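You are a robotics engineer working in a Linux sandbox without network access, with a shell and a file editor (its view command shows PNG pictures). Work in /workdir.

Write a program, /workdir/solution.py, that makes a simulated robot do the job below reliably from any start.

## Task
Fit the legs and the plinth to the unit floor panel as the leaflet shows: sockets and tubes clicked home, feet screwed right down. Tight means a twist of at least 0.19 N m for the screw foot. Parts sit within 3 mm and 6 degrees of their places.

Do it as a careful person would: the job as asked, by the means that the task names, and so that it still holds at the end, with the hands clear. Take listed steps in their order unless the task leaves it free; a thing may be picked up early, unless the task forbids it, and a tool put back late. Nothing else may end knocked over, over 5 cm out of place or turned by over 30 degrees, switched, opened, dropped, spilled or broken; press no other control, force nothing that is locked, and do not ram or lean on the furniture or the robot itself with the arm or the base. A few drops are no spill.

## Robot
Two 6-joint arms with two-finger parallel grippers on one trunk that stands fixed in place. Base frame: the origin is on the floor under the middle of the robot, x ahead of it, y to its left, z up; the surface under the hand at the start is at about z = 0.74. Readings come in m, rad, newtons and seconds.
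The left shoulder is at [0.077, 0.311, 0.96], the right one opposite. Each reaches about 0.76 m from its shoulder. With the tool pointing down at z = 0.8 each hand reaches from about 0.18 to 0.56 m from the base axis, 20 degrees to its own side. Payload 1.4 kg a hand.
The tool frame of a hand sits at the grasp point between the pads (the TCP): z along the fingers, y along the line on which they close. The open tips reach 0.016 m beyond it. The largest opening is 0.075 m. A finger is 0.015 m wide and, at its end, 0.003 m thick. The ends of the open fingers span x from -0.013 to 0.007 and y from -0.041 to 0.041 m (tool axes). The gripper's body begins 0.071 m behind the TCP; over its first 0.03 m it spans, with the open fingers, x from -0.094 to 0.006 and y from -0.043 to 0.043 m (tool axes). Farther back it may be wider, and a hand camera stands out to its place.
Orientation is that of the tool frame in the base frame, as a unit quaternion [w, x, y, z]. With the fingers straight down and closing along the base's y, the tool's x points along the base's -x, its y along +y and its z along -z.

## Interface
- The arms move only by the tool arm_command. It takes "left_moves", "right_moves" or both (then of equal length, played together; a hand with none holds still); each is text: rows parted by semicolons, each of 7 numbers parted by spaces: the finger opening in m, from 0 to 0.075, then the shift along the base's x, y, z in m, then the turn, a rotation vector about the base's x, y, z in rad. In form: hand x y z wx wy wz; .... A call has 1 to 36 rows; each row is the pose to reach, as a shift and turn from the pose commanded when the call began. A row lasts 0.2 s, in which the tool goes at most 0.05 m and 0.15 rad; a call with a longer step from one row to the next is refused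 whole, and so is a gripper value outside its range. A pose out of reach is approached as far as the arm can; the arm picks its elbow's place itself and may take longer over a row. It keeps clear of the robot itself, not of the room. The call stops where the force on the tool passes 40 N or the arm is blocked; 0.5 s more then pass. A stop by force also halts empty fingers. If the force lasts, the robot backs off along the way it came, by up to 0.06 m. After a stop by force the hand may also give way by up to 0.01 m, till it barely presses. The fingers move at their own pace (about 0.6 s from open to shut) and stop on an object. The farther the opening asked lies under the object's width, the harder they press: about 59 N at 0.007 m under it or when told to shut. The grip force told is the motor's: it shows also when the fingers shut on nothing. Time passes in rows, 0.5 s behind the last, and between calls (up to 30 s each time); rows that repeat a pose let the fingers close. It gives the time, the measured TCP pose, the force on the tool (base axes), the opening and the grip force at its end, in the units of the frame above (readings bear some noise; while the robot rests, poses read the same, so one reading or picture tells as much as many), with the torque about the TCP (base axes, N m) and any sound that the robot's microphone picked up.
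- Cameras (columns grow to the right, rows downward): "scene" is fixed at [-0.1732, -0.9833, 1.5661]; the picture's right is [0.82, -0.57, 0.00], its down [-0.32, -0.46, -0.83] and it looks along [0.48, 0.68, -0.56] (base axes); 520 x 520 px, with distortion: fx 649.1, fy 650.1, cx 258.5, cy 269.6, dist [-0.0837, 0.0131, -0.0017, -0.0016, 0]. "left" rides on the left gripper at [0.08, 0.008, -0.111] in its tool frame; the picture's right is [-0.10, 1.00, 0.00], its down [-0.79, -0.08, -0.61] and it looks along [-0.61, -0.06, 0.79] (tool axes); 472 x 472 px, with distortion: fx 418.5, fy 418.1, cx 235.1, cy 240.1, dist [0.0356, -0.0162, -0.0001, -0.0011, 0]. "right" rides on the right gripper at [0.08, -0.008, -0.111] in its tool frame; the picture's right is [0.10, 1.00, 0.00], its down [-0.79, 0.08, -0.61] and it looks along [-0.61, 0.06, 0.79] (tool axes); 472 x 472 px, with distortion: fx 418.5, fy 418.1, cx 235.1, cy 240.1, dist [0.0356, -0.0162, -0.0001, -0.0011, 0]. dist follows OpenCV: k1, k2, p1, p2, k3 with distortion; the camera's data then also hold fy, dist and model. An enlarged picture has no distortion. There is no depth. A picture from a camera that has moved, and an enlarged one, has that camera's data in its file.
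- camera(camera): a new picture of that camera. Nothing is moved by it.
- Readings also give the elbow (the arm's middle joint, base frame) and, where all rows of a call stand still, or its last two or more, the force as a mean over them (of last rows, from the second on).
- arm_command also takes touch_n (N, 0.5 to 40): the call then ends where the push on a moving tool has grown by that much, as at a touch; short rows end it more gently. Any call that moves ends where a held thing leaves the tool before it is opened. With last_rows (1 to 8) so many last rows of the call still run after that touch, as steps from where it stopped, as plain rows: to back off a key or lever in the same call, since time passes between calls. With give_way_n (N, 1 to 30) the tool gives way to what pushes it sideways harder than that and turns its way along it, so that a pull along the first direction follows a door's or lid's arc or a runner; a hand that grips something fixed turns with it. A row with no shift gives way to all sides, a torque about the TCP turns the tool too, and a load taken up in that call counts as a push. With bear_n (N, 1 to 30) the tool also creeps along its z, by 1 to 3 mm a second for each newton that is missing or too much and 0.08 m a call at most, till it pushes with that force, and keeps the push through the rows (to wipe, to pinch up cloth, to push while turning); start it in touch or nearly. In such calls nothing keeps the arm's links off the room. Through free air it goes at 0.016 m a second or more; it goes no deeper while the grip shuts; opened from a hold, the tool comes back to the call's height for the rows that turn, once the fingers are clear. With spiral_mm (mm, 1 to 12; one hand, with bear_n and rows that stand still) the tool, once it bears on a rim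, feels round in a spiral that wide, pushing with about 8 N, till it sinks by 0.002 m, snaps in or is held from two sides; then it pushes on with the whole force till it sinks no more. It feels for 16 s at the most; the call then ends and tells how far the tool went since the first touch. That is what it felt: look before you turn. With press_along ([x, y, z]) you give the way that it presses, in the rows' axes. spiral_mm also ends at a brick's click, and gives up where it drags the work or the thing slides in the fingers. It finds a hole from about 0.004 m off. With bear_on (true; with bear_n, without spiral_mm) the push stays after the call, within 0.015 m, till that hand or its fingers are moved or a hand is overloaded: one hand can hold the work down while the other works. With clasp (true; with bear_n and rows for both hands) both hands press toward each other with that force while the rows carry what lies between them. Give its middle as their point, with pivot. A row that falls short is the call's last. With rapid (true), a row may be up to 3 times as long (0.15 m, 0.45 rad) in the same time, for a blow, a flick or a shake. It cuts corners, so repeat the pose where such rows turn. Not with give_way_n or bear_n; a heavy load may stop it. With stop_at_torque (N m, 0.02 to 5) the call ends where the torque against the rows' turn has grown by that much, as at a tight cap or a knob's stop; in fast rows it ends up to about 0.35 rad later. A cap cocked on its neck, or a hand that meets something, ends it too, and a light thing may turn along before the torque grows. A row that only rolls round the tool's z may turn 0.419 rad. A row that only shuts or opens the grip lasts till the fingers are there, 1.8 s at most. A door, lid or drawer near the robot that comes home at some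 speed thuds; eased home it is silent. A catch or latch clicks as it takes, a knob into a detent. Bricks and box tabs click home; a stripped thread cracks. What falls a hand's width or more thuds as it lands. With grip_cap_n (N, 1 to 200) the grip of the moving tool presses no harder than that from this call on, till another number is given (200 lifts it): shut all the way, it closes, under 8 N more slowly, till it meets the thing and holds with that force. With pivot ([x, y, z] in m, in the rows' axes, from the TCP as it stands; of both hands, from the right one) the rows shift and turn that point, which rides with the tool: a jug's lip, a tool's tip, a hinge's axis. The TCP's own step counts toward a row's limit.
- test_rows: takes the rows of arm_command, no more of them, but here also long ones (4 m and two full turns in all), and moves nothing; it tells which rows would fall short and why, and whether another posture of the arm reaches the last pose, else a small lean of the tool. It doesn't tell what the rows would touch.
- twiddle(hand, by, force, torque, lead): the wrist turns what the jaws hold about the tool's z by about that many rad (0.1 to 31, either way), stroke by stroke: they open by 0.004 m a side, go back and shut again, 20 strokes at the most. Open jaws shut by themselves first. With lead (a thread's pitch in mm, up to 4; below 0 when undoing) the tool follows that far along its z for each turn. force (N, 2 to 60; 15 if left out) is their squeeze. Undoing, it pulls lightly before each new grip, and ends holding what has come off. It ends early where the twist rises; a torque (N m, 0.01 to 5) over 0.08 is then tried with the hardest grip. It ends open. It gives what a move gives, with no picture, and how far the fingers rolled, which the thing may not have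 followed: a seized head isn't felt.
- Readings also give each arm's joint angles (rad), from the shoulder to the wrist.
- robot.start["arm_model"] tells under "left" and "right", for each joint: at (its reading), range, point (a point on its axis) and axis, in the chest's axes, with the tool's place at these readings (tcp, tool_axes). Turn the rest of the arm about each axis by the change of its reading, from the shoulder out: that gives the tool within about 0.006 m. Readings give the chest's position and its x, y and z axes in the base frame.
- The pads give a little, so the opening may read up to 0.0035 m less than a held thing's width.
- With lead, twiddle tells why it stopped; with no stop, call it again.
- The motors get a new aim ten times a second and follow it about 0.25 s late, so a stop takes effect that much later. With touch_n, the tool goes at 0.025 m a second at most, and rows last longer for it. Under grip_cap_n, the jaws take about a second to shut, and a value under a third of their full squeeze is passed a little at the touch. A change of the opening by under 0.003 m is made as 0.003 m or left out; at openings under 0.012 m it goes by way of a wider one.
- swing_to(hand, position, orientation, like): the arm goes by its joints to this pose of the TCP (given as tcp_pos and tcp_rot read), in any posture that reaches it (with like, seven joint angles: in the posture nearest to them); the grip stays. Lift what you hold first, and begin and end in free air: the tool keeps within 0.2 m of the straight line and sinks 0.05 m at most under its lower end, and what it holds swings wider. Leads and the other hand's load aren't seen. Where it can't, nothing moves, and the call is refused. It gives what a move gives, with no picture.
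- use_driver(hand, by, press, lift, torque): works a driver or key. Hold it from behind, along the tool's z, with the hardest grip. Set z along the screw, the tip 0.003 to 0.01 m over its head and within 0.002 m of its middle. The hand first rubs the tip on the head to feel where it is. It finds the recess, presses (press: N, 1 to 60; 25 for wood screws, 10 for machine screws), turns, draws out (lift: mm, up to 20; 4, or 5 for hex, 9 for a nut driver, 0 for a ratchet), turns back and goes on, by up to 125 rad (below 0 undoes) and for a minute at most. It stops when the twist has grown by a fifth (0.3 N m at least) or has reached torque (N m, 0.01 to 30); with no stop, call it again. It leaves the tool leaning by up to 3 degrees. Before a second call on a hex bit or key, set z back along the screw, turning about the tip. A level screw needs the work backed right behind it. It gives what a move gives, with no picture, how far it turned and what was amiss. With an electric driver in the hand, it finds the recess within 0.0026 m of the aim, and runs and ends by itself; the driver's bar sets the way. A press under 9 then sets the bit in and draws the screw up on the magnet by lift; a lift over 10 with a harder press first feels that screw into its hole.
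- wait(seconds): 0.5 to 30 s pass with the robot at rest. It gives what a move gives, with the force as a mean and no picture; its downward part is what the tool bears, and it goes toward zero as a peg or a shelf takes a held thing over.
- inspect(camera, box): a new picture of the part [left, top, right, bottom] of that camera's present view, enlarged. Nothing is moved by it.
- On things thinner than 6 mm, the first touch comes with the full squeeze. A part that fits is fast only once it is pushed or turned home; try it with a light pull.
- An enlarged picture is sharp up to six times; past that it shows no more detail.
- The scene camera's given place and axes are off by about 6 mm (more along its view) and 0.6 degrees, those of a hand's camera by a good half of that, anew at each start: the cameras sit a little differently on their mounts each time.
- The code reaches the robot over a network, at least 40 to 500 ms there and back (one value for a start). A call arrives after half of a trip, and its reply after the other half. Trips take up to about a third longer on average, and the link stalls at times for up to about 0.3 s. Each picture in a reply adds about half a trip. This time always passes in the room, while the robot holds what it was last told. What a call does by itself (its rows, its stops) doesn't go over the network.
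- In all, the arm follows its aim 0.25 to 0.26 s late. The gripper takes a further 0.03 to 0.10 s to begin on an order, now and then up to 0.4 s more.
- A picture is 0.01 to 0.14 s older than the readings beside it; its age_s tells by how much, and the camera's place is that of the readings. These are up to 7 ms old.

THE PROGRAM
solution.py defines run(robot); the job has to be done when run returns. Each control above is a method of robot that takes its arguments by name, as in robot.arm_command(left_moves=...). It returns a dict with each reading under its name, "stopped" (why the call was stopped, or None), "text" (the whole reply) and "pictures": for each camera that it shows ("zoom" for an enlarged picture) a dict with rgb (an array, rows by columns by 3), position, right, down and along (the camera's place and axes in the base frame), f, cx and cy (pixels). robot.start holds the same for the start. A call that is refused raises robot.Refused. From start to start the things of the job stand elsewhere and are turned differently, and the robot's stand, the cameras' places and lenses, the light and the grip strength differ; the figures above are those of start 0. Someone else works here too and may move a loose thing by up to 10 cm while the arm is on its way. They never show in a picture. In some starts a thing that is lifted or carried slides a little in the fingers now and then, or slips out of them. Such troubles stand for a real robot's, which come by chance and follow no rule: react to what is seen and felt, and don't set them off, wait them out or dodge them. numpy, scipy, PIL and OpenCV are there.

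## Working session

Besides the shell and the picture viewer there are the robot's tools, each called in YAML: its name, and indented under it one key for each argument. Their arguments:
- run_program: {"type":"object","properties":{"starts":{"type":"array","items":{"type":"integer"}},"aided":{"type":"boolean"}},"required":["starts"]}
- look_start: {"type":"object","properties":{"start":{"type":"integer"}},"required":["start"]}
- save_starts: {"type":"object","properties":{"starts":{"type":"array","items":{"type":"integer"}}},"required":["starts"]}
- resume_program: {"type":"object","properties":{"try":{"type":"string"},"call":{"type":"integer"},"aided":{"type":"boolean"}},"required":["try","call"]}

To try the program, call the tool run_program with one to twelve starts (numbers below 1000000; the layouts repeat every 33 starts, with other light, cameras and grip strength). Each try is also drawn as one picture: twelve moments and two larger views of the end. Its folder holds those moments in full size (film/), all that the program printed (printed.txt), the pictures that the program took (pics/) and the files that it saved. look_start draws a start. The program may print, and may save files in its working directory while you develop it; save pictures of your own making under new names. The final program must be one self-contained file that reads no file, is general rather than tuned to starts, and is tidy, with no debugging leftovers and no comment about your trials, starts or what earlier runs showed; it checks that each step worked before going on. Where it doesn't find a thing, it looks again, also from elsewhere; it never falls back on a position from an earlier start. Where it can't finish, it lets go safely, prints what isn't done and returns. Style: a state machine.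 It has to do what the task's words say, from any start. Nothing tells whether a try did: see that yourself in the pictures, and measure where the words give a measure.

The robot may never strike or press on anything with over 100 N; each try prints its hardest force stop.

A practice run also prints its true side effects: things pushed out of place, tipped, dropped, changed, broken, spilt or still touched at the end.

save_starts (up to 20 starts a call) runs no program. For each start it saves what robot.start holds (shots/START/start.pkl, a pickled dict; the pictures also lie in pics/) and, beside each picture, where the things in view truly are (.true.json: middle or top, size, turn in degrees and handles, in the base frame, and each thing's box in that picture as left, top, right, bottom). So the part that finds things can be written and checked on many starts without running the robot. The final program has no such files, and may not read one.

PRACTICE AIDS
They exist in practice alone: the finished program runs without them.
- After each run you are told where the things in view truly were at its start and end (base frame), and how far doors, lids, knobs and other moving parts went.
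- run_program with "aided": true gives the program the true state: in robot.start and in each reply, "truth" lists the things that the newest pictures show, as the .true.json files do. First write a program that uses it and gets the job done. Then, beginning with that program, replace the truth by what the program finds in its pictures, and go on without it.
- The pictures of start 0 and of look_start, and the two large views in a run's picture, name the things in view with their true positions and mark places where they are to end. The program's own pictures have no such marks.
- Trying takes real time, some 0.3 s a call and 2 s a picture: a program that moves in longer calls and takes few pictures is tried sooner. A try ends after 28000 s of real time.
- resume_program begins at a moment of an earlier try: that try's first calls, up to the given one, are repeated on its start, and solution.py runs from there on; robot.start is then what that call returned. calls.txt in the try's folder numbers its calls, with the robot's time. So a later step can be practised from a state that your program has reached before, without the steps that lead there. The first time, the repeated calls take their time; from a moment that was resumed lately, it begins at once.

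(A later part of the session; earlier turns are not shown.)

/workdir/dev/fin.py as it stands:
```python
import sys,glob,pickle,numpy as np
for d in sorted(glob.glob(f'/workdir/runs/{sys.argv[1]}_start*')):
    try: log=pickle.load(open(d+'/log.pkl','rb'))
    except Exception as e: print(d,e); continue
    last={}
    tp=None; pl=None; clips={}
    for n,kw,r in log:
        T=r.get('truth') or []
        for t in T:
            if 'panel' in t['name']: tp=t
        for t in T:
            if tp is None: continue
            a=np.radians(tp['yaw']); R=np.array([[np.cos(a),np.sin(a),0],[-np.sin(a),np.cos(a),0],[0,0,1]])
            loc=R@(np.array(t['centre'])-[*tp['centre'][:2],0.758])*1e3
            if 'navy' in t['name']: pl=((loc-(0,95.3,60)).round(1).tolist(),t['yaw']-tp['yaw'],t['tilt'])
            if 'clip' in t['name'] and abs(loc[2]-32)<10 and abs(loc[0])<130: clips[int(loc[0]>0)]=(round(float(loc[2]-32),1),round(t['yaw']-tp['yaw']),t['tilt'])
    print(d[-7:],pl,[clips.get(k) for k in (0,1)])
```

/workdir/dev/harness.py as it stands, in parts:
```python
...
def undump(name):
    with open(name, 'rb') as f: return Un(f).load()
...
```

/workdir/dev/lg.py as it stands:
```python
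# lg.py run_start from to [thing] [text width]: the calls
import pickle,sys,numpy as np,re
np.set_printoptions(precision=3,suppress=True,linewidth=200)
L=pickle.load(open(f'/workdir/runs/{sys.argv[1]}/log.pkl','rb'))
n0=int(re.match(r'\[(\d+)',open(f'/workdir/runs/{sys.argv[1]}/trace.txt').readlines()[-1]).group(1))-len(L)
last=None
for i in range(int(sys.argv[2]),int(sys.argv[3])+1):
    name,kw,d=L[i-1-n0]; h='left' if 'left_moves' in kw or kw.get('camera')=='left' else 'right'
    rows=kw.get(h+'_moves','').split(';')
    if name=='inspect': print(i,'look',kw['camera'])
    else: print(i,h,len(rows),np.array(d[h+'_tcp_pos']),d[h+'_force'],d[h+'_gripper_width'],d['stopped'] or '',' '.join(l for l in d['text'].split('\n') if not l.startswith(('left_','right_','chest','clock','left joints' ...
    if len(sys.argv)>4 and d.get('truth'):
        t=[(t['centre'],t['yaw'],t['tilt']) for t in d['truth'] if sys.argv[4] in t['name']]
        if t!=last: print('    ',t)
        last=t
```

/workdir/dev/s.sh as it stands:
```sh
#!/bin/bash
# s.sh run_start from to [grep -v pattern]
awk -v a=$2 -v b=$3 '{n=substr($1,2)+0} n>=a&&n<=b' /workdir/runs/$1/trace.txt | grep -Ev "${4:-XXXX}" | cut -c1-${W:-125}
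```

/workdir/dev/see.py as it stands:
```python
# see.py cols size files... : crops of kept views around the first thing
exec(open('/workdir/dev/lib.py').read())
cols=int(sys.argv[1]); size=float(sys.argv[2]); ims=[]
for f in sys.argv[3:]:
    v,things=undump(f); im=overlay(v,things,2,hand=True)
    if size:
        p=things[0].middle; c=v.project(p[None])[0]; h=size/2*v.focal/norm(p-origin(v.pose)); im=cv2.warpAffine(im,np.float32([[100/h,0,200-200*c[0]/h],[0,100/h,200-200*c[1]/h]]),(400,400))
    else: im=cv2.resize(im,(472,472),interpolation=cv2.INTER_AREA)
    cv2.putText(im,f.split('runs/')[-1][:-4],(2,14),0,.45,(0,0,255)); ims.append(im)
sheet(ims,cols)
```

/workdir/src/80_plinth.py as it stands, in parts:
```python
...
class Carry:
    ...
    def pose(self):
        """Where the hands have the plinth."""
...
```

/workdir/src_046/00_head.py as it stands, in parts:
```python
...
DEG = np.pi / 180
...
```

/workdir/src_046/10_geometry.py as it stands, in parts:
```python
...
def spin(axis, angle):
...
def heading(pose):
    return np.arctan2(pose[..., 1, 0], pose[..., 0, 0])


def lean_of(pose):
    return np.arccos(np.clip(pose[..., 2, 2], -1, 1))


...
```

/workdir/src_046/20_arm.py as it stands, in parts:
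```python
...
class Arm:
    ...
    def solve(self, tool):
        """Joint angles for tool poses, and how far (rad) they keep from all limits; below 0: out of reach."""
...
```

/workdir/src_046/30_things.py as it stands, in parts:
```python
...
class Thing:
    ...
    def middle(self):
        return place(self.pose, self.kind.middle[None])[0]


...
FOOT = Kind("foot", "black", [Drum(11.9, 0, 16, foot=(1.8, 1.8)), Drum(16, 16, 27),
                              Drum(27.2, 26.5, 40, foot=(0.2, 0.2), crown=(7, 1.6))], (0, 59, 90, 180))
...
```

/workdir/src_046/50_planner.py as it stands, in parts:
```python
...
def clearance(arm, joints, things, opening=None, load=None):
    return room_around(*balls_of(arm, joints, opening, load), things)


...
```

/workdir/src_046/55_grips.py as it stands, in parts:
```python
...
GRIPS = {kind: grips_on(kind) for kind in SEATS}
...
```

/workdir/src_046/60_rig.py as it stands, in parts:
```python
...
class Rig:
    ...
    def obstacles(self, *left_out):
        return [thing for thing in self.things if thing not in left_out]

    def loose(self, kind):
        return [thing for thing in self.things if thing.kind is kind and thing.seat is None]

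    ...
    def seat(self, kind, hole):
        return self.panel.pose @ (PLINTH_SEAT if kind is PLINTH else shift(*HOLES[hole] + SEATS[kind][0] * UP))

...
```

```bash
cd /workdir && W=200 dev/s.sh 046_start85 743 812; ls runs/046_start85 | grep -E "v_07[4-9]|v_080"; python3 dev/lg.py 046_start85 743 756 foot 160 | head -60
```

```text
[743 1421s]   TRUE screw foot [ 0.  -2.   0.2] yaw 183 tilt 0 panel [0.547, -0.051] -90.0000
[743 1421s] MOVE foot 2 right [ 0.79 -0.31  0.76] 0 tilt 66 ('rest', array([ 0.42, -0.31,  0.75]), 59) 11.3000
[745 1440s]   relocate foot [ 3.  2. -1. -6. -9. -0.] 90 1.0000
[749 1446s]   reach [ 0.7  0.5  1.2 -2.5 -2.6 -0.2]
[750 1448s]   shut 0.0180 [ 0.9  0.9  2.2 -2.  -7.7  2.5] [ 7.1 -0.3  0.5]
[753 1452s]   in hand [  5.1   1.9  -0.  -47.4  54.8   2.7] 72 0.9400
[754 1454s]   ! arm_command stopped in row 7 (right hand): the held thing left the tool; the commanded pose is now the measured one | stopped in row 7 (right hand): the held thing left the tool; the c
[754 1454s] SETBACK set_down a part slipped out of the right hand
[759 1467s]   find_panel 2 [-0.2 -1.2  0.   0.   0.   6.5] [np.float64(0.91), np.float64(0.84)]
[793 1527s]   former []
[793 1527s] survey 16 0 missing [('foot', 180)]
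[793 1527s] MOVE foot 2 left [0.76 0.23 0.76] 0 tilt 50 ('rest', array([0.41, 0.33, 0.74]), 12) 8.1000
[795 1558s]   relocate foot [ -6.  -2.   1.  -7. -16.  -0.] 105 0.9900
[798 1563s]   reach [-0.2 -0.2 -0.8 -0.1  1.3 -0.2]
[799 1564s]   shut 0.0534 [-0.6 -0.1 -2.   0.   2.5 -0.2] [-2.  -0.9  3.2]
[802 1568s]   in hand [ 1.7 -0.4 -1.4  5.7  5.  -0.2] 83 0.8300
[804 1572s]   in hand [ 0.   0.   0.   1.1 -2.1 -0.2] 88 0.8800
[806 1576s]   down [  3.2   0.4   1.3  -1.3 -19.9   4.5] [ 0.2 -0.2  5.5]
[809 1580s] MOVE foot 2 left [0.41 0.33 0.76] 0 tilt 15 final 0.6000
[811 1583s]   relocate foot [ -1.  -0.   2.   2. -19.  -0.] 98 0.9900
v_0742_wide0.pkl
v_0742_wide1.pkl
v_0742_wide2.pkl
v_0745_relocate.pkl
v_0753_hand.pkl
v_0759_wide0.pkl
v_0759_wide1.pkl
v_0795_relocate.pkl
v_0802_hand.pkl
v_0804_hand.pkl
743 look right
     [([0.748, 0.226, 0.76], 138.0, 0), ([0.792, -0.301, 0.76], -13.0, 0), ([0.594, 0.054, 0.867], -47.0, 0), ([0.593, -0.156, 0.867], 93.0, 0)]
744 right 26 [ 0.714 -0.33   0.802] [-8.0, 1.9, 3.6] 0.036  
745 look right
     [([0.792, -0.301, 0.76], -13.0, 0), ([0.594, 0.054, 0.867], -47.0, 0), ([0.593, -0.156, 0.867], 93.0, 0)]
746 right 6 [ 0.751 -0.313  0.78 ] [-12.6, 0.9, 4.2] 0.036  
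747 right 3 [ 0.751 -0.312  0.782] [-5.9, 0.5, 0.6] 0.036  
748 right 5 [ 0.77  -0.303  0.776] [-10.3, 1.1, 3.2] 0.036  
     [([0.793, -0.301, 0.76], -13.0, 0), ([0.594, 0.054, 0.867], -47.0, 0), ([0.593, -0.156, 0.867], 93.0, 0)]
749 right 4 [ 0.77  -0.307  0.778] [5.9, 0.3, -4.0] 0.036  
750 right 1 [ 0.77  -0.307  0.78 ] [7.1, -0.3, 0.5] 0.018  
     [([0.798, -0.299, 0.762], -13.0, 5), ([0.594, 0.054, 0.867], -47.0, 0), ([0.593, -0.156, 0.867], 93.0, 0)]
751 right 3 [ 0.77  -0.307  0.804] [12.7, -1.4, -5.1] 0.018  
     [([0.799, -0.299, 0.787], -13.0, 5), ([0.594, 0.054, 0.867], -47.0, 0), ([0.593, -0.156, 0.867], 93.0, 0)]
752 right 6 [ 0.735 -0.32   0.818] [11.3, -1.5, -4.7] 0.018  
     [([0.763, -0.312, 0.801], -13.0, 5), ([0.594, 0.054, 0.867], -47.0, 0), ([0.593, -0.156, 0.867], 93.0, 0)]
753 look right
754 right 27 [ 0.673 -0.301  0.828] [0.7, 0.4, -0.6] 0.0 stopped in row 7 (right hand): the held thing left the tool; the commanded pose is now the measured one stopped in row 7 (right hand): the held thing left the tool; the commanded pose is now the measured one
     [([0.81, -0.268, 0.76], -106.0, 180), ([0.594, 0.054, 0.867], -47.0, 0), ([0.593, -0.156, 0.867], 93.0, 0)]
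755 right 17 [ 0.25  -0.392  1.022] [4.7, -1.0, 3.0] 0.0  
756 left 18 [0.399 0.045 0.945] [-5.6, 5.4, -2.2] 0.0751  
```

```bash
cd /workdir && ls runs/046_start85 | grep -v "^v_\|^ck_" ; ls runs/046_start85 | grep "ck_07[3-9]\|ck_08[5-9]"; cat dev/lib.py; cat dev/build.sh
```

```text
calls.txt
film
film.png
log.pkl
pics
printed.txt
solution.py
trace.txt
ck_0743_choose.pkl
ck_0754_recover.pkl
ck_0759_survey.pkl
ck_0793_choose.pkl
ck_0885_choose.pkl
ck_0885_recover.pkl
ck_0892_survey.pkl
import glob
for _f in sorted(glob.glob('/workdir/src/*.py'))+['/workdir/dev/harness.py']: exec(compile(open(_f).read(),_f,'exec'))
def overlay(view,things,scale=1.0,colour=(0,255,0),hand=False,im=None):
    if im is None: im=cv2.resize(view.rgb[:,:,::-1],None,fx=scale,fy=scale,interpolation=cv2.INTER_CUBIC).copy()
    for t in things:
        if t.kind.tone is None or (t.middle-origin(view.pose))@axis_of(view.pose,'z')<.03: continue
        X,n,_=view.outline(t.kind,t.pose)
        if len(X):
            for u in (view.project(place(t.pose,X))+.5)*scale-.5:
                if np.abs(u).max()<5000: cv2.circle(im,tuple(np.round(u*4).astype(int).tolist()),3,colour,-1,cv2.LINE_AA,2)
    if hand:
        for c in cv2.findContours(view.hidden(margin=0),cv2.RETR_LIST,cv2.CHAIN_APPROX_SIMPLE)[0]: cv2.polylines(im,[((c+.5)*scale).astype(np.int32)],True,(0,0,255),1)
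    return im
def sheet(ims,cols=4,out='/tmp/a.png'):
    h,w=ims[0].shape[:2]; ims=[cv2.resize(i,(w,h),interpolation=cv2.INTER_AREA) for i in ims]; ims+=[np.zeros_like(ims[0])]*(-len(ims)%cols)
    cv2.imwrite(out,np.vstack([np.hstack(ims[i:i+cols]) for i in range(0,len(ims),cols)]))
#!/bin/bash
# usage: build.sh final | build.sh [experiment.py ...]   (env CK=checkpoint, STOP=python expr)
cd /workdir
if [ "$1" = final ]; then python3 - <<'P'
import glob
t='\n\n'.join(open(f).read() for f in sorted(glob.glob('src/*.py')))
open('solution.py','w').write(''.join(l for l in t.splitlines(True) if not l.rstrip().endswith('# dev')))
P
else (for f in src/*.py; do cat $f; echo; done; cat dev/harness.py; echo "CK='$CK'; STOP='''${STOP:-False}'''; KEEP=${KEEP:-True}"; for f in "$@"; do cat dev/$f; done) > solution.py; fi
python3 -m py_compile solution.py
```

```bash
cd /workdir && cat dev/harness.py; cat > /tmp/t1.py <<'E'
exec(open('/workdir/dev/lib.py').read())
job=undump('runs/046_start85/ck_0743_choose.pkl'); rig=job.rig
for t in rig.things: print(t.kind.name, t.middle.round(3), round(heading(t.pose)/DEG), t.seat and t.seat[1])
arm=rig.arms[0]; print(arm.offset/DEG)
foot=[f for f in rig.loose(FOOT) if f.middle[1]<0][0]
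grips,w,s=GRIPS[FOOT]
tools=foot.pose@grips
j,room=arm.solve(tools)
for k in range(grips.shape[1]):
    i=np.argmax(room[:,k])
    if room[i,k]>-0.2: print(k, round(lean_of(tools[i,k]@spin('x',np.pi))/DEG), round(room[i,k],3), clearance(arm,j[i,k],rig.obstacles(foot),0.075).round(4))
E
python3 /tmp/t1.py
```

```text
# ================================================================ DEV HARNESS
import pickle, time, os, sys, traceback
np.set_printoptions(precision=4, suppress=True, linewidth=170)
class Spy:
    def __init__(s, robot):
        s.r = robot; s.start = robot.start; s.Refused = robot.Refused; s.log = []; s.truth = robot.start.get('truth'); s.clock = robot.start.get('clock', 0); s.n0 = 0; s.pics = 0
    def __getattr__(s, name):
        if name.startswith('__'): raise AttributeError(name)
        def call(**kw):
            r = getattr(s.r, name)(**kw)
            d = {k: v for k, v in r.items() if k != 'pictures'}
            s.log.append((name, kw, d)); s.clock = r.get('clock', s.clock); s.reply = r
            if r.get('truth'): s.truth = r['truth']
            if r.get('stopped') or 'out of reach' in r['text'] or 'heard' in r['text']:
                say('  !', name, r.get('stopped'), '|', ' '.join(l for l in r['text'].split('\n') if not l.startswith(('left_', 'right_', 'chest', 'clock', 'left joints', 'right joints')))[:300])
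            return r
        return call
    @property
    def n(s): return s.n0 + len(s.log)
SPY = None
def say(*a):
    if SPY is None: return print(*a)
    line = f'[{SPY.n} {SPY.clock:.0f}s] ' + ' '.join(f'{x:.4f}' if isinstance(x, (float, np.floating)) else str(x) for x in a)
    with open('trace.txt', 'a') as f: f.write(line + '\n')
class Pk(pickle.Pickler):
    def persistent_id(s, o):
        if isinstance(o, Spy): return ('spy',)
        if isinstance(o, np.ndarray) and o.dtype == np.uint8 and o.size > 1e5:
            import hashlib; h = hashlib.md5(o.tobytes()).hexdigest(); f = f'/workdir/cache/{h}.png'
            if not os.path.exists(f): cv2.imwrite(f, o)
            return ('im', f)
        if isinstance(o, type) and o.__name__ in globals() and globals()[o.__name__] is o: return ('g', o.__name__)
        if isinstance(o, Kind):
            for k, v in globals().items():
                if v is o: return ('g', k)
class Un(pickle.Unpickler):
    def persistent_load(s, p): return SPY if p[0] == 'spy' else cv2.imread(p[1], -1) if p[0] == 'im' else globals().get(p[1], Drum)
def dump(o, name):
    with open(name, 'wb') as f: Pk(f).dump(o)
def undump(name):
    with open(name, 'rb') as f: return Un(f).load()
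def dev_run(robot, body):
    global SPY
    SPY = Spy(robot); t = time.process_time()
    try: body(SPY)
    except Exception: say(traceback.format_exc()); print(traceback.format_exc()[-600:])
    finally:
        pickle.dump(SPY.log, open('log.pkl', 'wb')); say('cpu', time.process_time() - t)
def true_things(truth, name): return [t for t in truth if name in t['name']]
HOLDER_ = HOLDER
def things_from_truth(truth, panel):
    tp = true_things(truth, 'panel')[0]
    M = panel @ inverse(shift(*tp['centre'][:2], 0.758) @ spin('z', tp['yaw'] * DEG)); out = []
    for t in truth:
        kind = {'leg socket': SOCKET, 'leg tube': TUBE, 'screw foot': FOOT, 'plinth clip': CLIP, 'short navy plinth': PLINTH, 'leg parts holder': HOLDER_}.get(t['name'])
        if kind is None: continue
        T = M @ shift(*t['centre']) @ spin('z', t['yaw'] * DEG) @ spin('y', t['tilt'] * DEG) @ shift(*-kind.middle)
        out.append(Thing(kind, T))
    return out

KEEP = False
def keep(name, view, things):
    if SPY is not None and KEEP: dump((view, things), f'v_{SPY.n:04d}_{name}.pkl')
def verdict(rig, arm, part):
    if not SPY.truth: return
    rig.look(arm); tp = true_things(SPY.truth, 'panel')
    if tp: SPY.tp = tp[0]
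    tp = getattr(SPY, 'tp', None)
    if tp is None: return
    P = shift(*tp['centre'][:2], 0.758) @ spin('z', tp['yaw'] * DEG); want = place(inverse(rig.panel.pose), part.middle[None])[0]
    c = [(norm(place(inverse(P), np.array([t['centre']]))[0] - want), t) for t in SPY.truth if part.kind.name in t['name']]
    if c:
        t = min(c, key=lambda a: a[0])[1]; say('  TRUE', t['name'], ((place(inverse(P), np.array([t['centre']]))[0] - want) * 1e3).round(1), 'yaw', round(t['yaw'] - tp['yaw']), 'tilt', t['tilt'], 'panel', tp['centre'][:2], tp['yaw'])
def describe(c):
    sk = lambda g: f"{np.degrees(np.arcsin(abs(g[0,1]))):.0f}"
    return ' | '.join(f"{a.name} x{g[0][0,3]:.2f} h{g[0][2,3]:.3f} t{lean_of(g[0]@spin('x',np.pi))/DEG:.0f} m{sk(g[0])}>{sk(g[-1])} blind{blindness(a,g[-1]):.1f}" for a, (_, g, _) in c.holds.items()) + f' cost {c.cost:.1f} z{c.way[0,2,3]:.2f} {"final" if c.final else "rest"}'
def job_body(robot):
    if CK:
        mine = os.path.basename(os.getcwd()).split('_')[1]
        job, robot.n0 = undump('/workdir/runs/' + [c for c in CK.split() if mine + '/' in c][0])
        job.setbacks = dict.fromkeys(STEPS, 0); job.plans = dict.fromkeys(STEPS, 0); job.nudges = 0
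    else: job = Job(robot)
    job_loop(job, robot)
def job_loop(job, robot):
    while job.state != 'done':
        if job.state in ('choose', 'survey', 'recover', 'hang_plinth', 'check_plinth'): dump((job, robot.n), f'ck_{robot.n:04d}_{job.state}.pkl')
        if eval(STOP): break
        job.advance()
def run(robot): dev_run(robot, job_body)Traceback (most recent call last):
  File "/tmp/t1.py", line 2, in <module>
    job=undump('runs/046_start85/ck_0743_choose.pkl'); rig=job.rig
                                                           ^^^^^^^
AttributeError: 'tuple' object has no attribute 'rig'
```

```bash
cd /workdir && sed -i 's/^job=undump(\(.*\)); rig/job=undump(\1)[0]; rig/' /tmp/t1.py && python3 /tmp/t1.py
```

```text
platform [0.027 0.    1.15 ] 0 None
panel [ 0.553 -0.05   0.749] -91 None
walls and leaflet [ 0.451 -0.05   1.19 ] 0 None
stand [ 0.709 -0.036  0.757] -85 None
holder [ 0.589 -0.299  0.751] -91 None
holder [0.58  0.217 0.751] -89 None
plinth [ 0.717 -0.034  0.806] -86 None
foot [0.755 0.23  0.758] 0 None
foot [ 0.791 -0.306  0.758] 0 None
socket [0.603 0.054 0.764] -1 0
socket [ 0.6   -0.156  0.764] 14 1
socket [0.48  0.056 0.764] -11 2
socket [ 0.477 -0.154  0.764] 39 3
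tube [0.603 0.054 0.813] -6 0
tube [ 0.6   -0.156  0.813] 14 1
tube [0.48  0.056 0.813] -31 2
tube [ 0.477 -0.154  0.813] 109 3
clip [0.615 0.054 0.79 ] -90 0
clip [ 0.612 -0.156  0.79 ] -91 1
foot [0.603 0.054 0.867] 24 0
foot [ 0.6   -0.156  0.867] 4 1
[-0.3648 -0.5918 -0.1138 -1.1089  0.5101 -0.1097]
19 55 -0.121 -0.0153
20 60 -0.009 -0.03
21 70 0.159 -0.0362
22 80 0.244 -0.063
23 90 0.237 -0.0877
24 100 0.14 -0.1095
25 110 -0.054 -0.1255
46 72 0.407 -0.0116
47 72 0.406 -0.0113
48 66 0.374 -0.0063
49 66 0.373 -0.0063
```

```bash
cd /workdir/runs && grep -A7 -E "MOVE foot.*tilt (66|72)" */trace.txt | grep -E "MOVE foot.*tilt (66|72)|shut|SETBACK|down" | cut -c1-170; echo; grep -h "slipped" 04[0-6]*/printed.txt | sort | uniq -c; grep "slipped" 04[0-6]*/trace.txt 03[5-9]*/trace.txt | cut -c1-140
```

```text
039_start41/trace.txt:[770 1493s] MOVE foot 3 left [0.73 0.1  0.76] 0 tilt 72 ('rest', array([0.37, 0.31, 0.75]), 59) 11.1000
039_start41/trace.txt-[782 1530s]   shut 0.0000 [ 2.7 -1.4  3.   2.  -7.9  6.7] [12.8 -0.1 -5.5]
039_start41/trace.txt-[785 1534s] SETBACK take the foot was missed
039_start52/trace.txt:[760 1581s] MOVE foot 2 left [0.75 0.23 0.76] 0 tilt 66 ('rest', array([0.4 , 0.32, 0.75]), 59) 12.1000
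039_start52/trace.txt-[770 1617s]   shut 0.0152 [ 1.1  1.9  1.1  1.6 -9.6  3. ] [ 7.2 -0.3 -0.2]
039_start52/trace.txt-[777 1630s]   down [-1.1 -0.3  3.7 -0.6  5.1 -0.5] [-0.1  0.6  5.9]
039_start52/trace.txt:[917 1938s] MOVE foot 3 right [ 0.8  -0.3   0.76] 0 tilt 66 ('rest', array([ 0.42, -0.32,  0.75]), 59) 12.8000
039_start52/trace.txt-[926 1974s]   shut 0.0000 [-0.5  0.2  0.7  2.1  2.  -3.2] [-13.3   1.4   4.7]
039_start52/trace.txt-[929 1978s] SETBACK take the foot was missed
039_start52/trace.txt:[963 2051s] MOVE foot 3 right [ 0.81 -0.3   0.76] 0 tilt 66 ('rest', array([ 0.42, -0.31,  0.75]), 59) 12.1000
039_start52/trace.txt-[971 2083s]   shut 0.0148 [ 0.9  0.2  1.1 -1.3 -1.9 -1.8] [ 9.9 -0.8  0.1]
039_start52/trace.txt-[978 2097s]   down [-1.3  0.3  2.2  0.4  6.1 -1.7] [0.4 0.6 6.4]
039_start56/trace.txt:[801 1544s] MOVE foot 3 right [ 0.72 -0.31  0.76] 0 tilt 72 ('rest', array([ 0.33, -0.41,  0.75]), 59) 11.3000
039_start56/trace.txt-[808 1578s]   shut 0.0000 [  0.8  -0.1   1.7  -3.5 -10.9   7.9] [11.3 -2.9 -5.5]
039_start56/trace.txt-[811 1582s] SETBACK take the foot was missed
039_start56/trace.txt:[1053 2038s] MOVE foot 3 right [ 0.73 -0.3   0.76] 0 tilt 72 ('rest', array([ 0.33, -0.41,  0.75]), 59) 11.0000
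039_start56/trace.txt-[1059 2073s]   shut 0.0000 [ 0.5 -1.1 -0.2  4.9  4.8 -3.4] [-9.5  1.2  3.6]
039_start56/trace.txt-[1062 2077s] SETBACK take the foot was missed
039_start62/trace.txt:[861 1790s] MOVE foot 3 right [ 0.76 -0.22  0.76] 0 tilt 72 ('rest', array([ 0.36, -0.32,  0.75]), 59) 10.9000
039_start62/trace.txt-[867 1821s]   shut 0.0000 [ 0.8 -0.6  0.9  3.6  4.3 -3.1] [-9.1 -0.8  4.3]
039_start62/trace.txt-[870 1826s] SETBACK take the foot was missed
039_start65/trace.txt:[911 1904s] MOVE foot 3 left [0.74 0.28 0.76] 0 tilt 72 ('rest', array([0.34, 0.32, 0.75]), 59) 10.8000
039_start65/trace.txt-[925 1951s]   shut 0.0536 [-3.1  1.4 -3.9  0.1  9.2  2.2] [-14.6   1.    2. ]
046_start70/trace.txt:[685 1323s] MOVE foot 3 left [0.78 0.31 0.76] 0 tilt 66 ('rest', array([0.38, 0.31, 0.75]), 59) 10.5000
046_start70/trace.txt-[691 1352s]   shut 0.0186 [-0.6  1.2 -0.6 -2.1  7.8  4.6] [-9.  -0.6  4.1]
046_start70/trace.txt-[698 1366s]   down [-1.8  0.1  1.9  1.2  0.7  0.4] [0.1 1.4 5.4]
046_start74/trace.txt:[742 1577s] MOVE foot 3 left [0.73 0.1  0.76] 0 tilt 66 ('rest', array([0.37, 0.31, 0.75]), 59) 10.5000
046_start74/trace.txt-[758 1624s]   shut 0.0181 [-0.7  0.7  0.5 -0.9 -7.2  1.4] [ 1.6 -0.2  3. ]
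046_start74/trace.txt-[765 1638s]   down [-0.9  0.2  2.1  0.9  3.2  0.6] [0.2 0.9 6. ]
046_start78/trace.txt:[711 1369s] MOVE foot 3 left [0.74 0.11 0.76] 0 tilt 66 ('rest', array([0.38, 0.32, 0.75]), 59) 10.6000
046_start78/trace.txt-[717 1399s]   shut 0.0192 [-0.3  1.8 -1.3 -3.9 14.1  6.8] [-9.1  1.8  4.2]
046_start78/trace.txt-[724 1412s]   down [-1.6  1.6  1.8  1.7  8.2  3.5] [1.4 2.2 6.3]
046_start85/trace.txt:[743 1421s] MOVE foot 2 right [ 0.79 -0.31  0.76] 0 tilt 66 ('rest', array([ 0.42, -0.31,  0.75]), 59) 11.3000
046_start85/trace.txt-[750 1448s]   shut 0.0180 [ 0.9  0.9  2.2 -2.  -7.7  2.5] [ 7.1 -0.3  0.5]
046_start85/trace.txt-[754 1454s] SETBACK set_down a part slipped out of the right hand
046_start89/trace.txt:[819 1585s] MOVE foot 3 right [ 0.72 -0.31  0.76] 0 tilt 66 ('rest', array([ 0.48, -0.15,  0.77]), 59) 10.7000
046_start89/trace.txt-[825 1617s]   shut 0.0181 [-0.2 -0.8 -1.   4.5  3.9  0.6] [-8.1  2.   3.3]
046_start89/trace.txt-[833 1633s]   down [  4.    0.1   2.2   3.7 -10.2  -4.1] [ 5.1 -0.1  6. ]
046_start95/trace.txt:[836 1695s] MOVE foot 3 right [ 0.76 -0.22  0.76] 0 tilt 66 ('rest', array([ 0.36, -0.32,  0.75]), 59) 10.5000
046_start95/trace.txt-[842 1729s]   shut 0.0207 [ 0.   0.1 -1.   7.3  4.7 -1.5] [-9.3  1.3  3.6]
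046_start95/trace.txt-[849 1745s]   down [-2.4 -0.6  1.7 -3.1 10.2 -6.9] [-0.4 -2.7  6.7]

      1 insert: a part slipped out of the right hand
      1 set_down: a part slipped out of the right hand
      2 take_plinth: a part slipped out of the left hand
046_start81/trace.txt:[850 1690s] SETBACK take_plinth a part slipped out of the left hand
046_start85/trace.txt:[754 1454s] SETBACK set_down a part slipped out of the right hand
046_start93/trace.txt:[1255 2660s] SETBACK take_plinth a part slipped out of the left hand
046_start98/trace.txt:[151 277s] SETBACK insert a part slipped out of the right hand
035_start4/trace.txt:[790 1599s] SETBACK take a part slipped out of the left hand
039_start37/trace.txt:[275 538s] SETBACK finish a part slipped out of the left hand
039_start58/trace.txt:[969 1933s] SETBACK hang_plinth a part slipped out of the right hand
```

```bash
cd /workdir && grep -n "CARRY" runs/046_start93/trace.txt | head -3 | cut -c1-150; n=$(grep "CARRY" runs/046_start93/trace.txt | head -1 | cut -d' ' -f1 | cut -c2-); W=170 dev/s.sh 046_start93 $n $((n+200)) "carried|board|  leg " | head -90
```

```text
407:[887 1856s] CARRY right x0.15 h0.086 t68 m25>25 blind0.2 | left x-0.14 h0.077 t64 m30>30 blind0.2 cost 4.8 z0.91 rest
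439:[936 1985s] CARRY left x-0.01 h0.110 t20 m0>0 blind1.0 cost 4.8 z0.91 final
502:[1081 2297s] CARRY left x-0.00 h0.111 t10 m0>0 blind1.0 cost 4.7 z0.80 final
[887 1856s]   relocate plinth [  2.  -1.   1.  -8.  -4. -12.] 162 0.8800
[887 1856s] CARRY right x0.15 h0.086 t68 m25>25 blind0.2 | left x-0.14 h0.077 t64 m30>30 blind0.2 cost 4.8 z0.91 rest
[895 1909s]   shut [(0.0248, 0.026, array([ 0., -1.,  0., -1., -2., -1.])), (0.0283, 0.0285, array([ 5.,  0.,  2., -2., -9.,  7.]))]
[896 1910s]   clasped [(0.0248, array([-0.,  0.,  2.,  0., -2., -0.])), (0.0283, array([ 5., -0.,  2., -3., -8.,  7.]))]
[898 1911s]   TRUE short navy plinth [-0.   1.9 -0.4] yaw -86 tilt 0 panel [0.45, 0.056] -5.0000
[916 1945s]   settle [ 0.2 -0.8 -0.  -6.7 -0.8  2. ] [0.0248, 0.0269]
[917 1951s]   settle [ -1.6  -0.7  -0.3 -17.4   1.1  -0.1] [0.0245, 0.0269]
[918 1952s]   settle [ 2.2 -1.9  1.4 -4.3 -9.1  3.4] [0.0245, 0.0269]
[919 1953s]   settle [ 1.1  1.   2.   0.5 -4.4  0.1] [0.0245, 0.0269]
[929 1974s]   clip 0 3.2000 0.9600 109 [39.  44.4] 109
[930 1974s]   TRUE plinth clip [-0.8 -2.   0. ] yaw 4 tilt 0 panel [0.45, 0.056] -5.0000
[933 1979s]   clip 1 1.5000 0.6800 78 [18.5 22. ] 78
[934 1979s]   TRUE plinth clip [-0.5  0.3  0. ] yaw 1 tilt 0 panel [0.45, 0.056] -5.0000
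[936 1985s]   relocate plinth [ 2.  2.  0. -2. -5.  3.] 135 0.9800
[936 1985s] CARRY left x-0.01 h0.110 t20 m0>0 blind1.0 cost 4.8 z0.91 final
[943 2001s]   shut [(0.0157, 0.016, array([-1.,  1.,  1.,  4.,  2.,  2.]))]
[944 2002s]   clasped [(0.0157, array([-1.,  1.,  1.,  4.,  2.,  2.]))]
[946 2003s]   TRUE short navy plinth [-3.7 -3.3 -0. ] yaw -75 tilt 0 panel [0.45, 0.056] -5.0000
[965 2044s]   settle [-1.5  0.1 -0.   0.8  0.7  4.2] [0.0157]
[969 2058s]   eyes [ 2.3 -0.2  1.6  0.1 -0. ] [1.5 0.8 0.8 1.1 1. ] pins off [[4.3, 7.9, 13.4], [3.3, 7.7, 15.4]]
[970 2058s]   TRUE short navy plinth [ 0.1  7.  28. ] yaw 0 tilt 1 panel [0.45, 0.056] -5.0000
[971 2061s]   settle [ 0.4  0.7  1.  -1.1 -4.8 -2.3] [0.0157]
[975 2086s]   eyes [ 1.3 -0.6  1.5 -1.8  1.5] [1.2 0.6 1.1 1.2 1.4] pins off [[0.6, 5.1, 5.2], [-0.5, 5.5, 4.2]]
[976 2086s]   TRUE short navy plinth [-3.6  3.7 20. ] yaw 0 tilt 0 panel [0.45, 0.056] -5.0000
[977 2088s]   settle [-1.2 -0.7 -3.1  5.   3.3  0.5] [0.0157]
[978 2089s]   settle [ 0.5  2.6  1.  -3.1 -0.1  2.7] [0.0157]
[979 2091s]   settle [ 0.3 -0.9  2.3 -1.1 -4.4 -3. ] [0.0157]
[981 2094s]   peck 0 [0. 0.] [[-9.9, 1.6, -10.6], [-11.0, 1.5, -16.4]] [False False]
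[983 2098s]   settle [-1.8  1.9 -1.8  1.3  2.3  3.3] [0.0157]
[984 2099s]   settle [ 0.7 -2.4  0.8 -2.9 -3.4 -3.7] [0.0157]
[985 2100s]   settle [ 0.6 -0.5  0.7  0.2 -2.4 -0.2] [0.0157]
[987 2104s]   peck 0 [0. 0.] [[-2.3, -0.6, -13.7], [-3.4, 0.4, -15.6]] [ True  True]
[995 2120s]   pin 0 right [-3.7  0.4 -0. ] [0.3 0.1 0. ] 123 0.9400
[996 2120s]   TRUE short navy plinth [-4.3 -0.4 -0. ] yaw 1 tilt 0 panel [0.45, 0.056] -5.0000
[998 2126s]   pin 1 right [-3.2  1.3 -0. ] [ 0.5  0.3 -0.2] 71 0.7600
[999 2126s]   TRUE short navy plinth [-4.3 -0.4 -0. ] yaw 1 tilt 0 panel [0.45, 0.056] -5.0000
[999 2126s] SETBACK check_plinth the plinth is not at its seat
[1008 2147s]   find_panel 4 [ 1.1  0.4  0.   0.   0.  -4.6] [np.float64(0.69), np.float64(0.37)]
[1016 2169s]   find_panel 7 [ 0.   0.1  0.   0.   0.  -7.3] [np.float64(0.65), np.float64(0.36)]
[1028 2198s]   find_panel 12 [-0.1  1.   0.   0.   0.  -2.3] [np.float64(0.71), np.float64(0.37)]
[1070 2275s]   former [('plinth', np.float64(0.44))]
[1070 2275s] survey 20 0 missing [('plinth', 0)]
[1074 2285s]   clip 0 6.4000 0.5200 44 [21.5 26.2] 44
[1075 2285s]   TRUE plinth clip [-0.2 -1.   1. ] yaw 5 tilt 5 panel [0.45, 0.056] -5.0000
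[1078 2290s]   clip 1 6.1000 0.7800 65 [25. 30.] 59
[1079 2290s]   TRUE plinth clip [-0.7  1.3  0. ] yaw 5 tilt 0 panel [0.45, 0.056] -5.0000
[1081 2297s]   relocate plinth [-0.  1. -1. 17.  2.  6.] 93 0.9000
[1081 2297s] CARRY left x-0.00 h0.111 t10 m0>0 blind1.0 cost 4.7 z0.80 final
[1086 2310s]   shut [(0.0157, 0.016, array([-0.,  0., -2.,  1.,  5., -2.]))]
[1087 2311s]   clasped [(0.0157, array([-0.,  0., -2.,  1.,  5., -2.]))]
```

```bash
cd /workdir && grep -h -A1 "peck.*True  True" runs/046*/trace.txt | grep peck | cut -c1-140; python3 dev/fin.py 046; sed -n 1,40p src/72_fitting.py
```

```text
[995 1984s]   peck 0 [0. 0.] [[0.2, -2.8, -11.9], [-0.3, -2.7, -12.1]] [ True  True]
[823 1629s]   peck 0 [0. 0.] [[0.6, -4.0, -11.1], [0.4, -3.6, -9.1]] [ True  True]
[941 1837s]   peck 0 [0. 0.] [[0.8, 0.4, -13.7], [-2.0, -0.2, -14.7]] [ True  True]
[916 1983s]   peck 0 [0. 0.] [[0.2, -2.3, -12.6], [2.7, -2.4, -12.8]] [ True  True]
[1042 2149s]   peck 0 [0. 0.] [[-3.3, -1.4, -11.4], [-4.8, -0.7, -12.8]] [ True  True]
[1168 2400s]   peck 0 [0. 0.] [[-1.1, -0.6, -12.6], [-0.9, -1.2, -13.1]] [ True  True]
[1273 2612s]   peck 0 [0. 0.] [[-3.1, -0.0, -13.0], [-1.9, 0.4, -15.7]] [ True  True]
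[960 1880s]   peck 0 [0. 0.] [[-1.2, -2.5, -11.7], [0.3, -2.2, -12.8]] [ True  True]
[957 1890s]   peck 0 [0. 0.] [[-0.8, -1.9, -13.0], [1.5, -1.9, -13.9]] [ True  True]
[975 1929s]   peck 1 [0. 0.] [[5.6, -1.6, -16.1], [0.4, -0.3, -13.4]] [ True  True]
[835 1649s]   peck 0 [0. 0.] [[0.5, -1.6, -12.7], [-0.1, -1.6, -13.3]] [ True  True]
[987 2104s]   peck 0 [0. 0.] [[-2.3, -0.6, -13.7], [-3.4, 0.4, -15.6]] [ True  True]
[1115 2383s]   peck 0 [0. 0.] [[0.3, -0.2, -7.0], [0.0, 4.3, -8.0]] [ True  True]
[966 2008s]   peck 0 [0. 0.] [[-1.3, 0.7, -11.6], [-0.2, -0.4, -13.4]] [ True  True]
[1034 2122s]   peck 0 [0. 0.] [[0.3, -1.1, -10.9], [-2.3, -1.1, -6.2]] [ True  True]
start69 ([-0.3, -0.3, -0.0], 0.0, 0) [(0.0, 1, 0), (0.0, 1, 0)]
start70 ([-2.3, -0.3, -0.0], 0.0, 0) [(0.0, 2, 0), (1.0, 4, 5)]
start74 ([-0.7, -0.3, -0.0], 0.0, 0) [(0.0, 2, 0), (0.0, 1, 0)]
start78 ([0.1, -0.1, -0.0], 1.0, 0) [(0.0, 2, 0), (0.0, 1, 0)]
start81 ([0.0, -1.3, -0.0], 0.0, 0) [(0.0, -1, 0), (0.0, 0, 0)]
start85 ([-16.8, 67.4, -13.0], 6.0, 0) [(0.0, 1, 0), (0.0, -8, 0)]
start89 ([1.6, -1.2, -0.0], 1.0, 0) [(0.0, -4, 0), (0.0, -4, 0)]
start91 ([-1.0, -1.3, -0.0], 0.0, 0) [(1.0, 1, 5), (1.0, 0, 5)]
start92 ([1.4, 0.0, -0.0], -1.0, 0) [(0.0, -1, 0), (0.0, 0, 0)]
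start93 ([20.9, -1.1, -0.0], 0.0, 0) [(0.0, 6, 0), (0.0, 56, 0)]
start95 ([0.3, 0.5, -0.0], -1.0, 0) [(0.0, 0, 0), (1.0, 0, 5)]
start98 ([-0.0, -0.2, -0.0], 1.0, 0) [(1.0, 0, 5), (0.0, -1, 0)]
# ---------------------------------------------------------------- seating a part

CUP = Kind("socket in the panel", "black", SOCKET.pieces[1:])
POST = Kind("socket with its tube", "black", CUP.pieces + [Drum(16, 20, 104.8)])


class Search:
    """Where to try for a hole, given the places at which a pin did not go in."""

    def __init__(self, spread, capture=0.0016):
        self.spread, self.capture, self.misses = spread, capture, []

    def best(self, expected=(0, 0), doubt=0.0):
        off = np.stack(np.meshgrid(*[np.arange(-26, 27) * 0.0005] * 2, indexing="ij"), -1)
        odds = np.exp(-0.5 * np.sum(off * (off @ np.linalg.inv(doubt + np.eye(2) * self.spread ** 2)), -1)) + 0.01
        for miss in self.misses:
            odds *= 1 - 0.8 * np.exp(-(norm(expected + off - miss) / self.capture) ** 4)
        return expected + off.reshape(-1, 2)[np.argmax(cv2.GaussianBlur(odds, (0, 0), 2))]


class Fitting:
    """Brings a hand's load into its seat, while the other hand's camera watches from the side.

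    mouth: where the holding arm's readings have the load's tip as it enters the seat. doubt: the covariance of that.
    """

    def __init__(self, rig, arm, hole, tool):
        self.rig, self.arm, self.hole, self.part, self.watcher = rig, arm, hole, arm.load, None
        self.kind, self.depth, self.clicks_before = arm.load.kind, SEATS[arm.load.kind][1], rig.clicks
        self.end = shift(z=self.kind.corners[:, 2].min())
        self.turn = inverse(rig.seat(self.kind, hole)) @ tool @ self.part.pose
        self.mouth, self.doubt = self.modelled_mouth(), np.diag([0.005, 0.005, 0.002]) ** 2

    def modelled_mouth(self):
        return origin(self.rig.seat(self.kind, self.hole) @ self.end) + self.depth * UP

    @property
    def tip(self):
        return origin(self.arm.tool @ self.part.pose @ self.end)
```

```bash
cd /workdir && W=150 dev/s.sh 046_start93 994 999; W=150 dev/s.sh 046_start78 1040 1100 "board"| head -40; ls runs/046_start78 | grep -E "v_10[4-9]"; python3 dev/see.py 2 0.3 runs/046_start93/v_0995_leg0.pkl runs/046_start93/v_0998_leg1.pkl
```

```text
[995 2120s]   leg 0 [ 1.   2.7  0.6  0.5 -0.  -0. ] 28 0.4400
[995 2120s]   pin 0 right [-3.7  0.4 -0. ] [0.3 0.1 0. ] 123 0.9400
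[996 2120s]   TRUE short navy plinth [-4.3 -0.4 -0. ] yaw 1 tilt 0 panel [0.45, 0.056] -5.0000
[998 2126s]   leg 1 [-0.8 -0.6 -0.5 -1.5 -5.7 -0. ] 27 0.2900
[998 2126s]   pin 1 right [-3.2  1.3 -0. ] [ 0.5  0.3 -0.2] 71 0.7600
[999 2126s]   TRUE short navy plinth [-4.3 -0.4 -0. ] yaw 1 tilt 0 panel [0.45, 0.056] -5.0000
[999 2126s] SETBACK check_plinth the plinth is not at its seat
[1040 2146s]   settle [ 0.3  2.  -0.9  1.5  1.7 -2.2] [0.0159]
[1042 2149s]   peck 0 [0. 0.] [[-3.3, -1.4, -11.4], [-4.8, -0.7, -12.8]] [ True  True]
[1050 2165s]   leg 0 [-0.9  2.  -0.3  1.5  0.9 -0. ] 31 0.4100
[1050 2165s]   pin 0 right [-7.1  0.2 -0. ] [ 0.2  0.2 -0. ] 148 0.9300
[1051 2165s]   TRUE short navy plinth [-7.9 -0.4 -0. ] yaw 1 tilt 0 panel [0.461, -0.045] -9.0000
[1053 2172s]   leg 1 [-0.4  0.9  1.5 -5.8 12.6  0. ] 58 0.5600
[1053 2172s]   pin 1 right [-7.9 -0.3 -0. ] [ 1.2 -0.3  0.2] 75 0.8100
[1054 2172s]   TRUE short navy plinth [-7.9 -0.4 -0. ] yaw 1 tilt 0 panel [0.461, -0.045] -9.0000
[1058 2183s]   leg 0 [ 1.9  1.1  2.3 -7.1 -5.6  0. ] 194 0.7300
[1058 2183s]   clip 0 11.1000 0.5800 52 [27.5 32. ] 52
[1059 2183s]   TRUE plinth clip [-0.2 -0.8  1. ] yaw 9 tilt 5 panel [0.461, -0.045] -9.0000
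[1063 2193s]   leg 1 [-0.2  1.2  1.   0.2  0.9 -0. ] 239 0.7600
[1063 2193s]   clip 1 10.3000 0.8100 56 [14.  19.2] 56
[1064 2193s]   TRUE plinth clip [-1.1  0.9  0. ] yaw 10 tilt 0 panel [0.461, -0.045] -9.0000
[1064 2193s]   STRAIGHT left x-0.15 h0.111 t40 m0>0 blind0.0 cost 0.7 z0.76 rest
[1069 2208s]   shut [(0.0159, 0.016, array([-1.,  0.,  0.,  0.,  2., -4.]))]
[1070 2210s]   clasped [(0.0159, array([-1.,  0.,  0.,  0.,  2., -4.]))]
[1072 2216s]   leg 1 [-1.8  2.6  0.3  2.5 -2.7  0. ] 32 0.3300
[1072 2216s]   pin 1 right [-7.  -2.1  0. ] [0.3 0.3 0.1] 101 0.8200
[1073 2216s]   TRUE short navy plinth [-7.8 -1.4 -0. ] yaw 0 tilt 0 panel [0.461, -0.045] -9.0000
[1076 2221s] SETBACK nudge_plinth the plinth is not at its seat
[1085 2242s]   find_panel 3 [0.3 1.5 0.  0.  0.  1.1] [np.float64(0.81), np.float64(0.76)]
v_1050_leg0.pkl
v_1050_pin0.pkl
v_1053_leg1.pkl
v_1053_pin1.pkl
v_1058_clip0.pkl
v_1058_leg0.pkl
v_1063_clip1.pkl
v_1063_leg1.pkl
v_1067_boardl.pkl
v_1072_leg1.pkl
v_1072_pin1.pkl
v_1085_wide0.pkl
v_1085_wide1.pkl
v_1085_wide2.pkl
```

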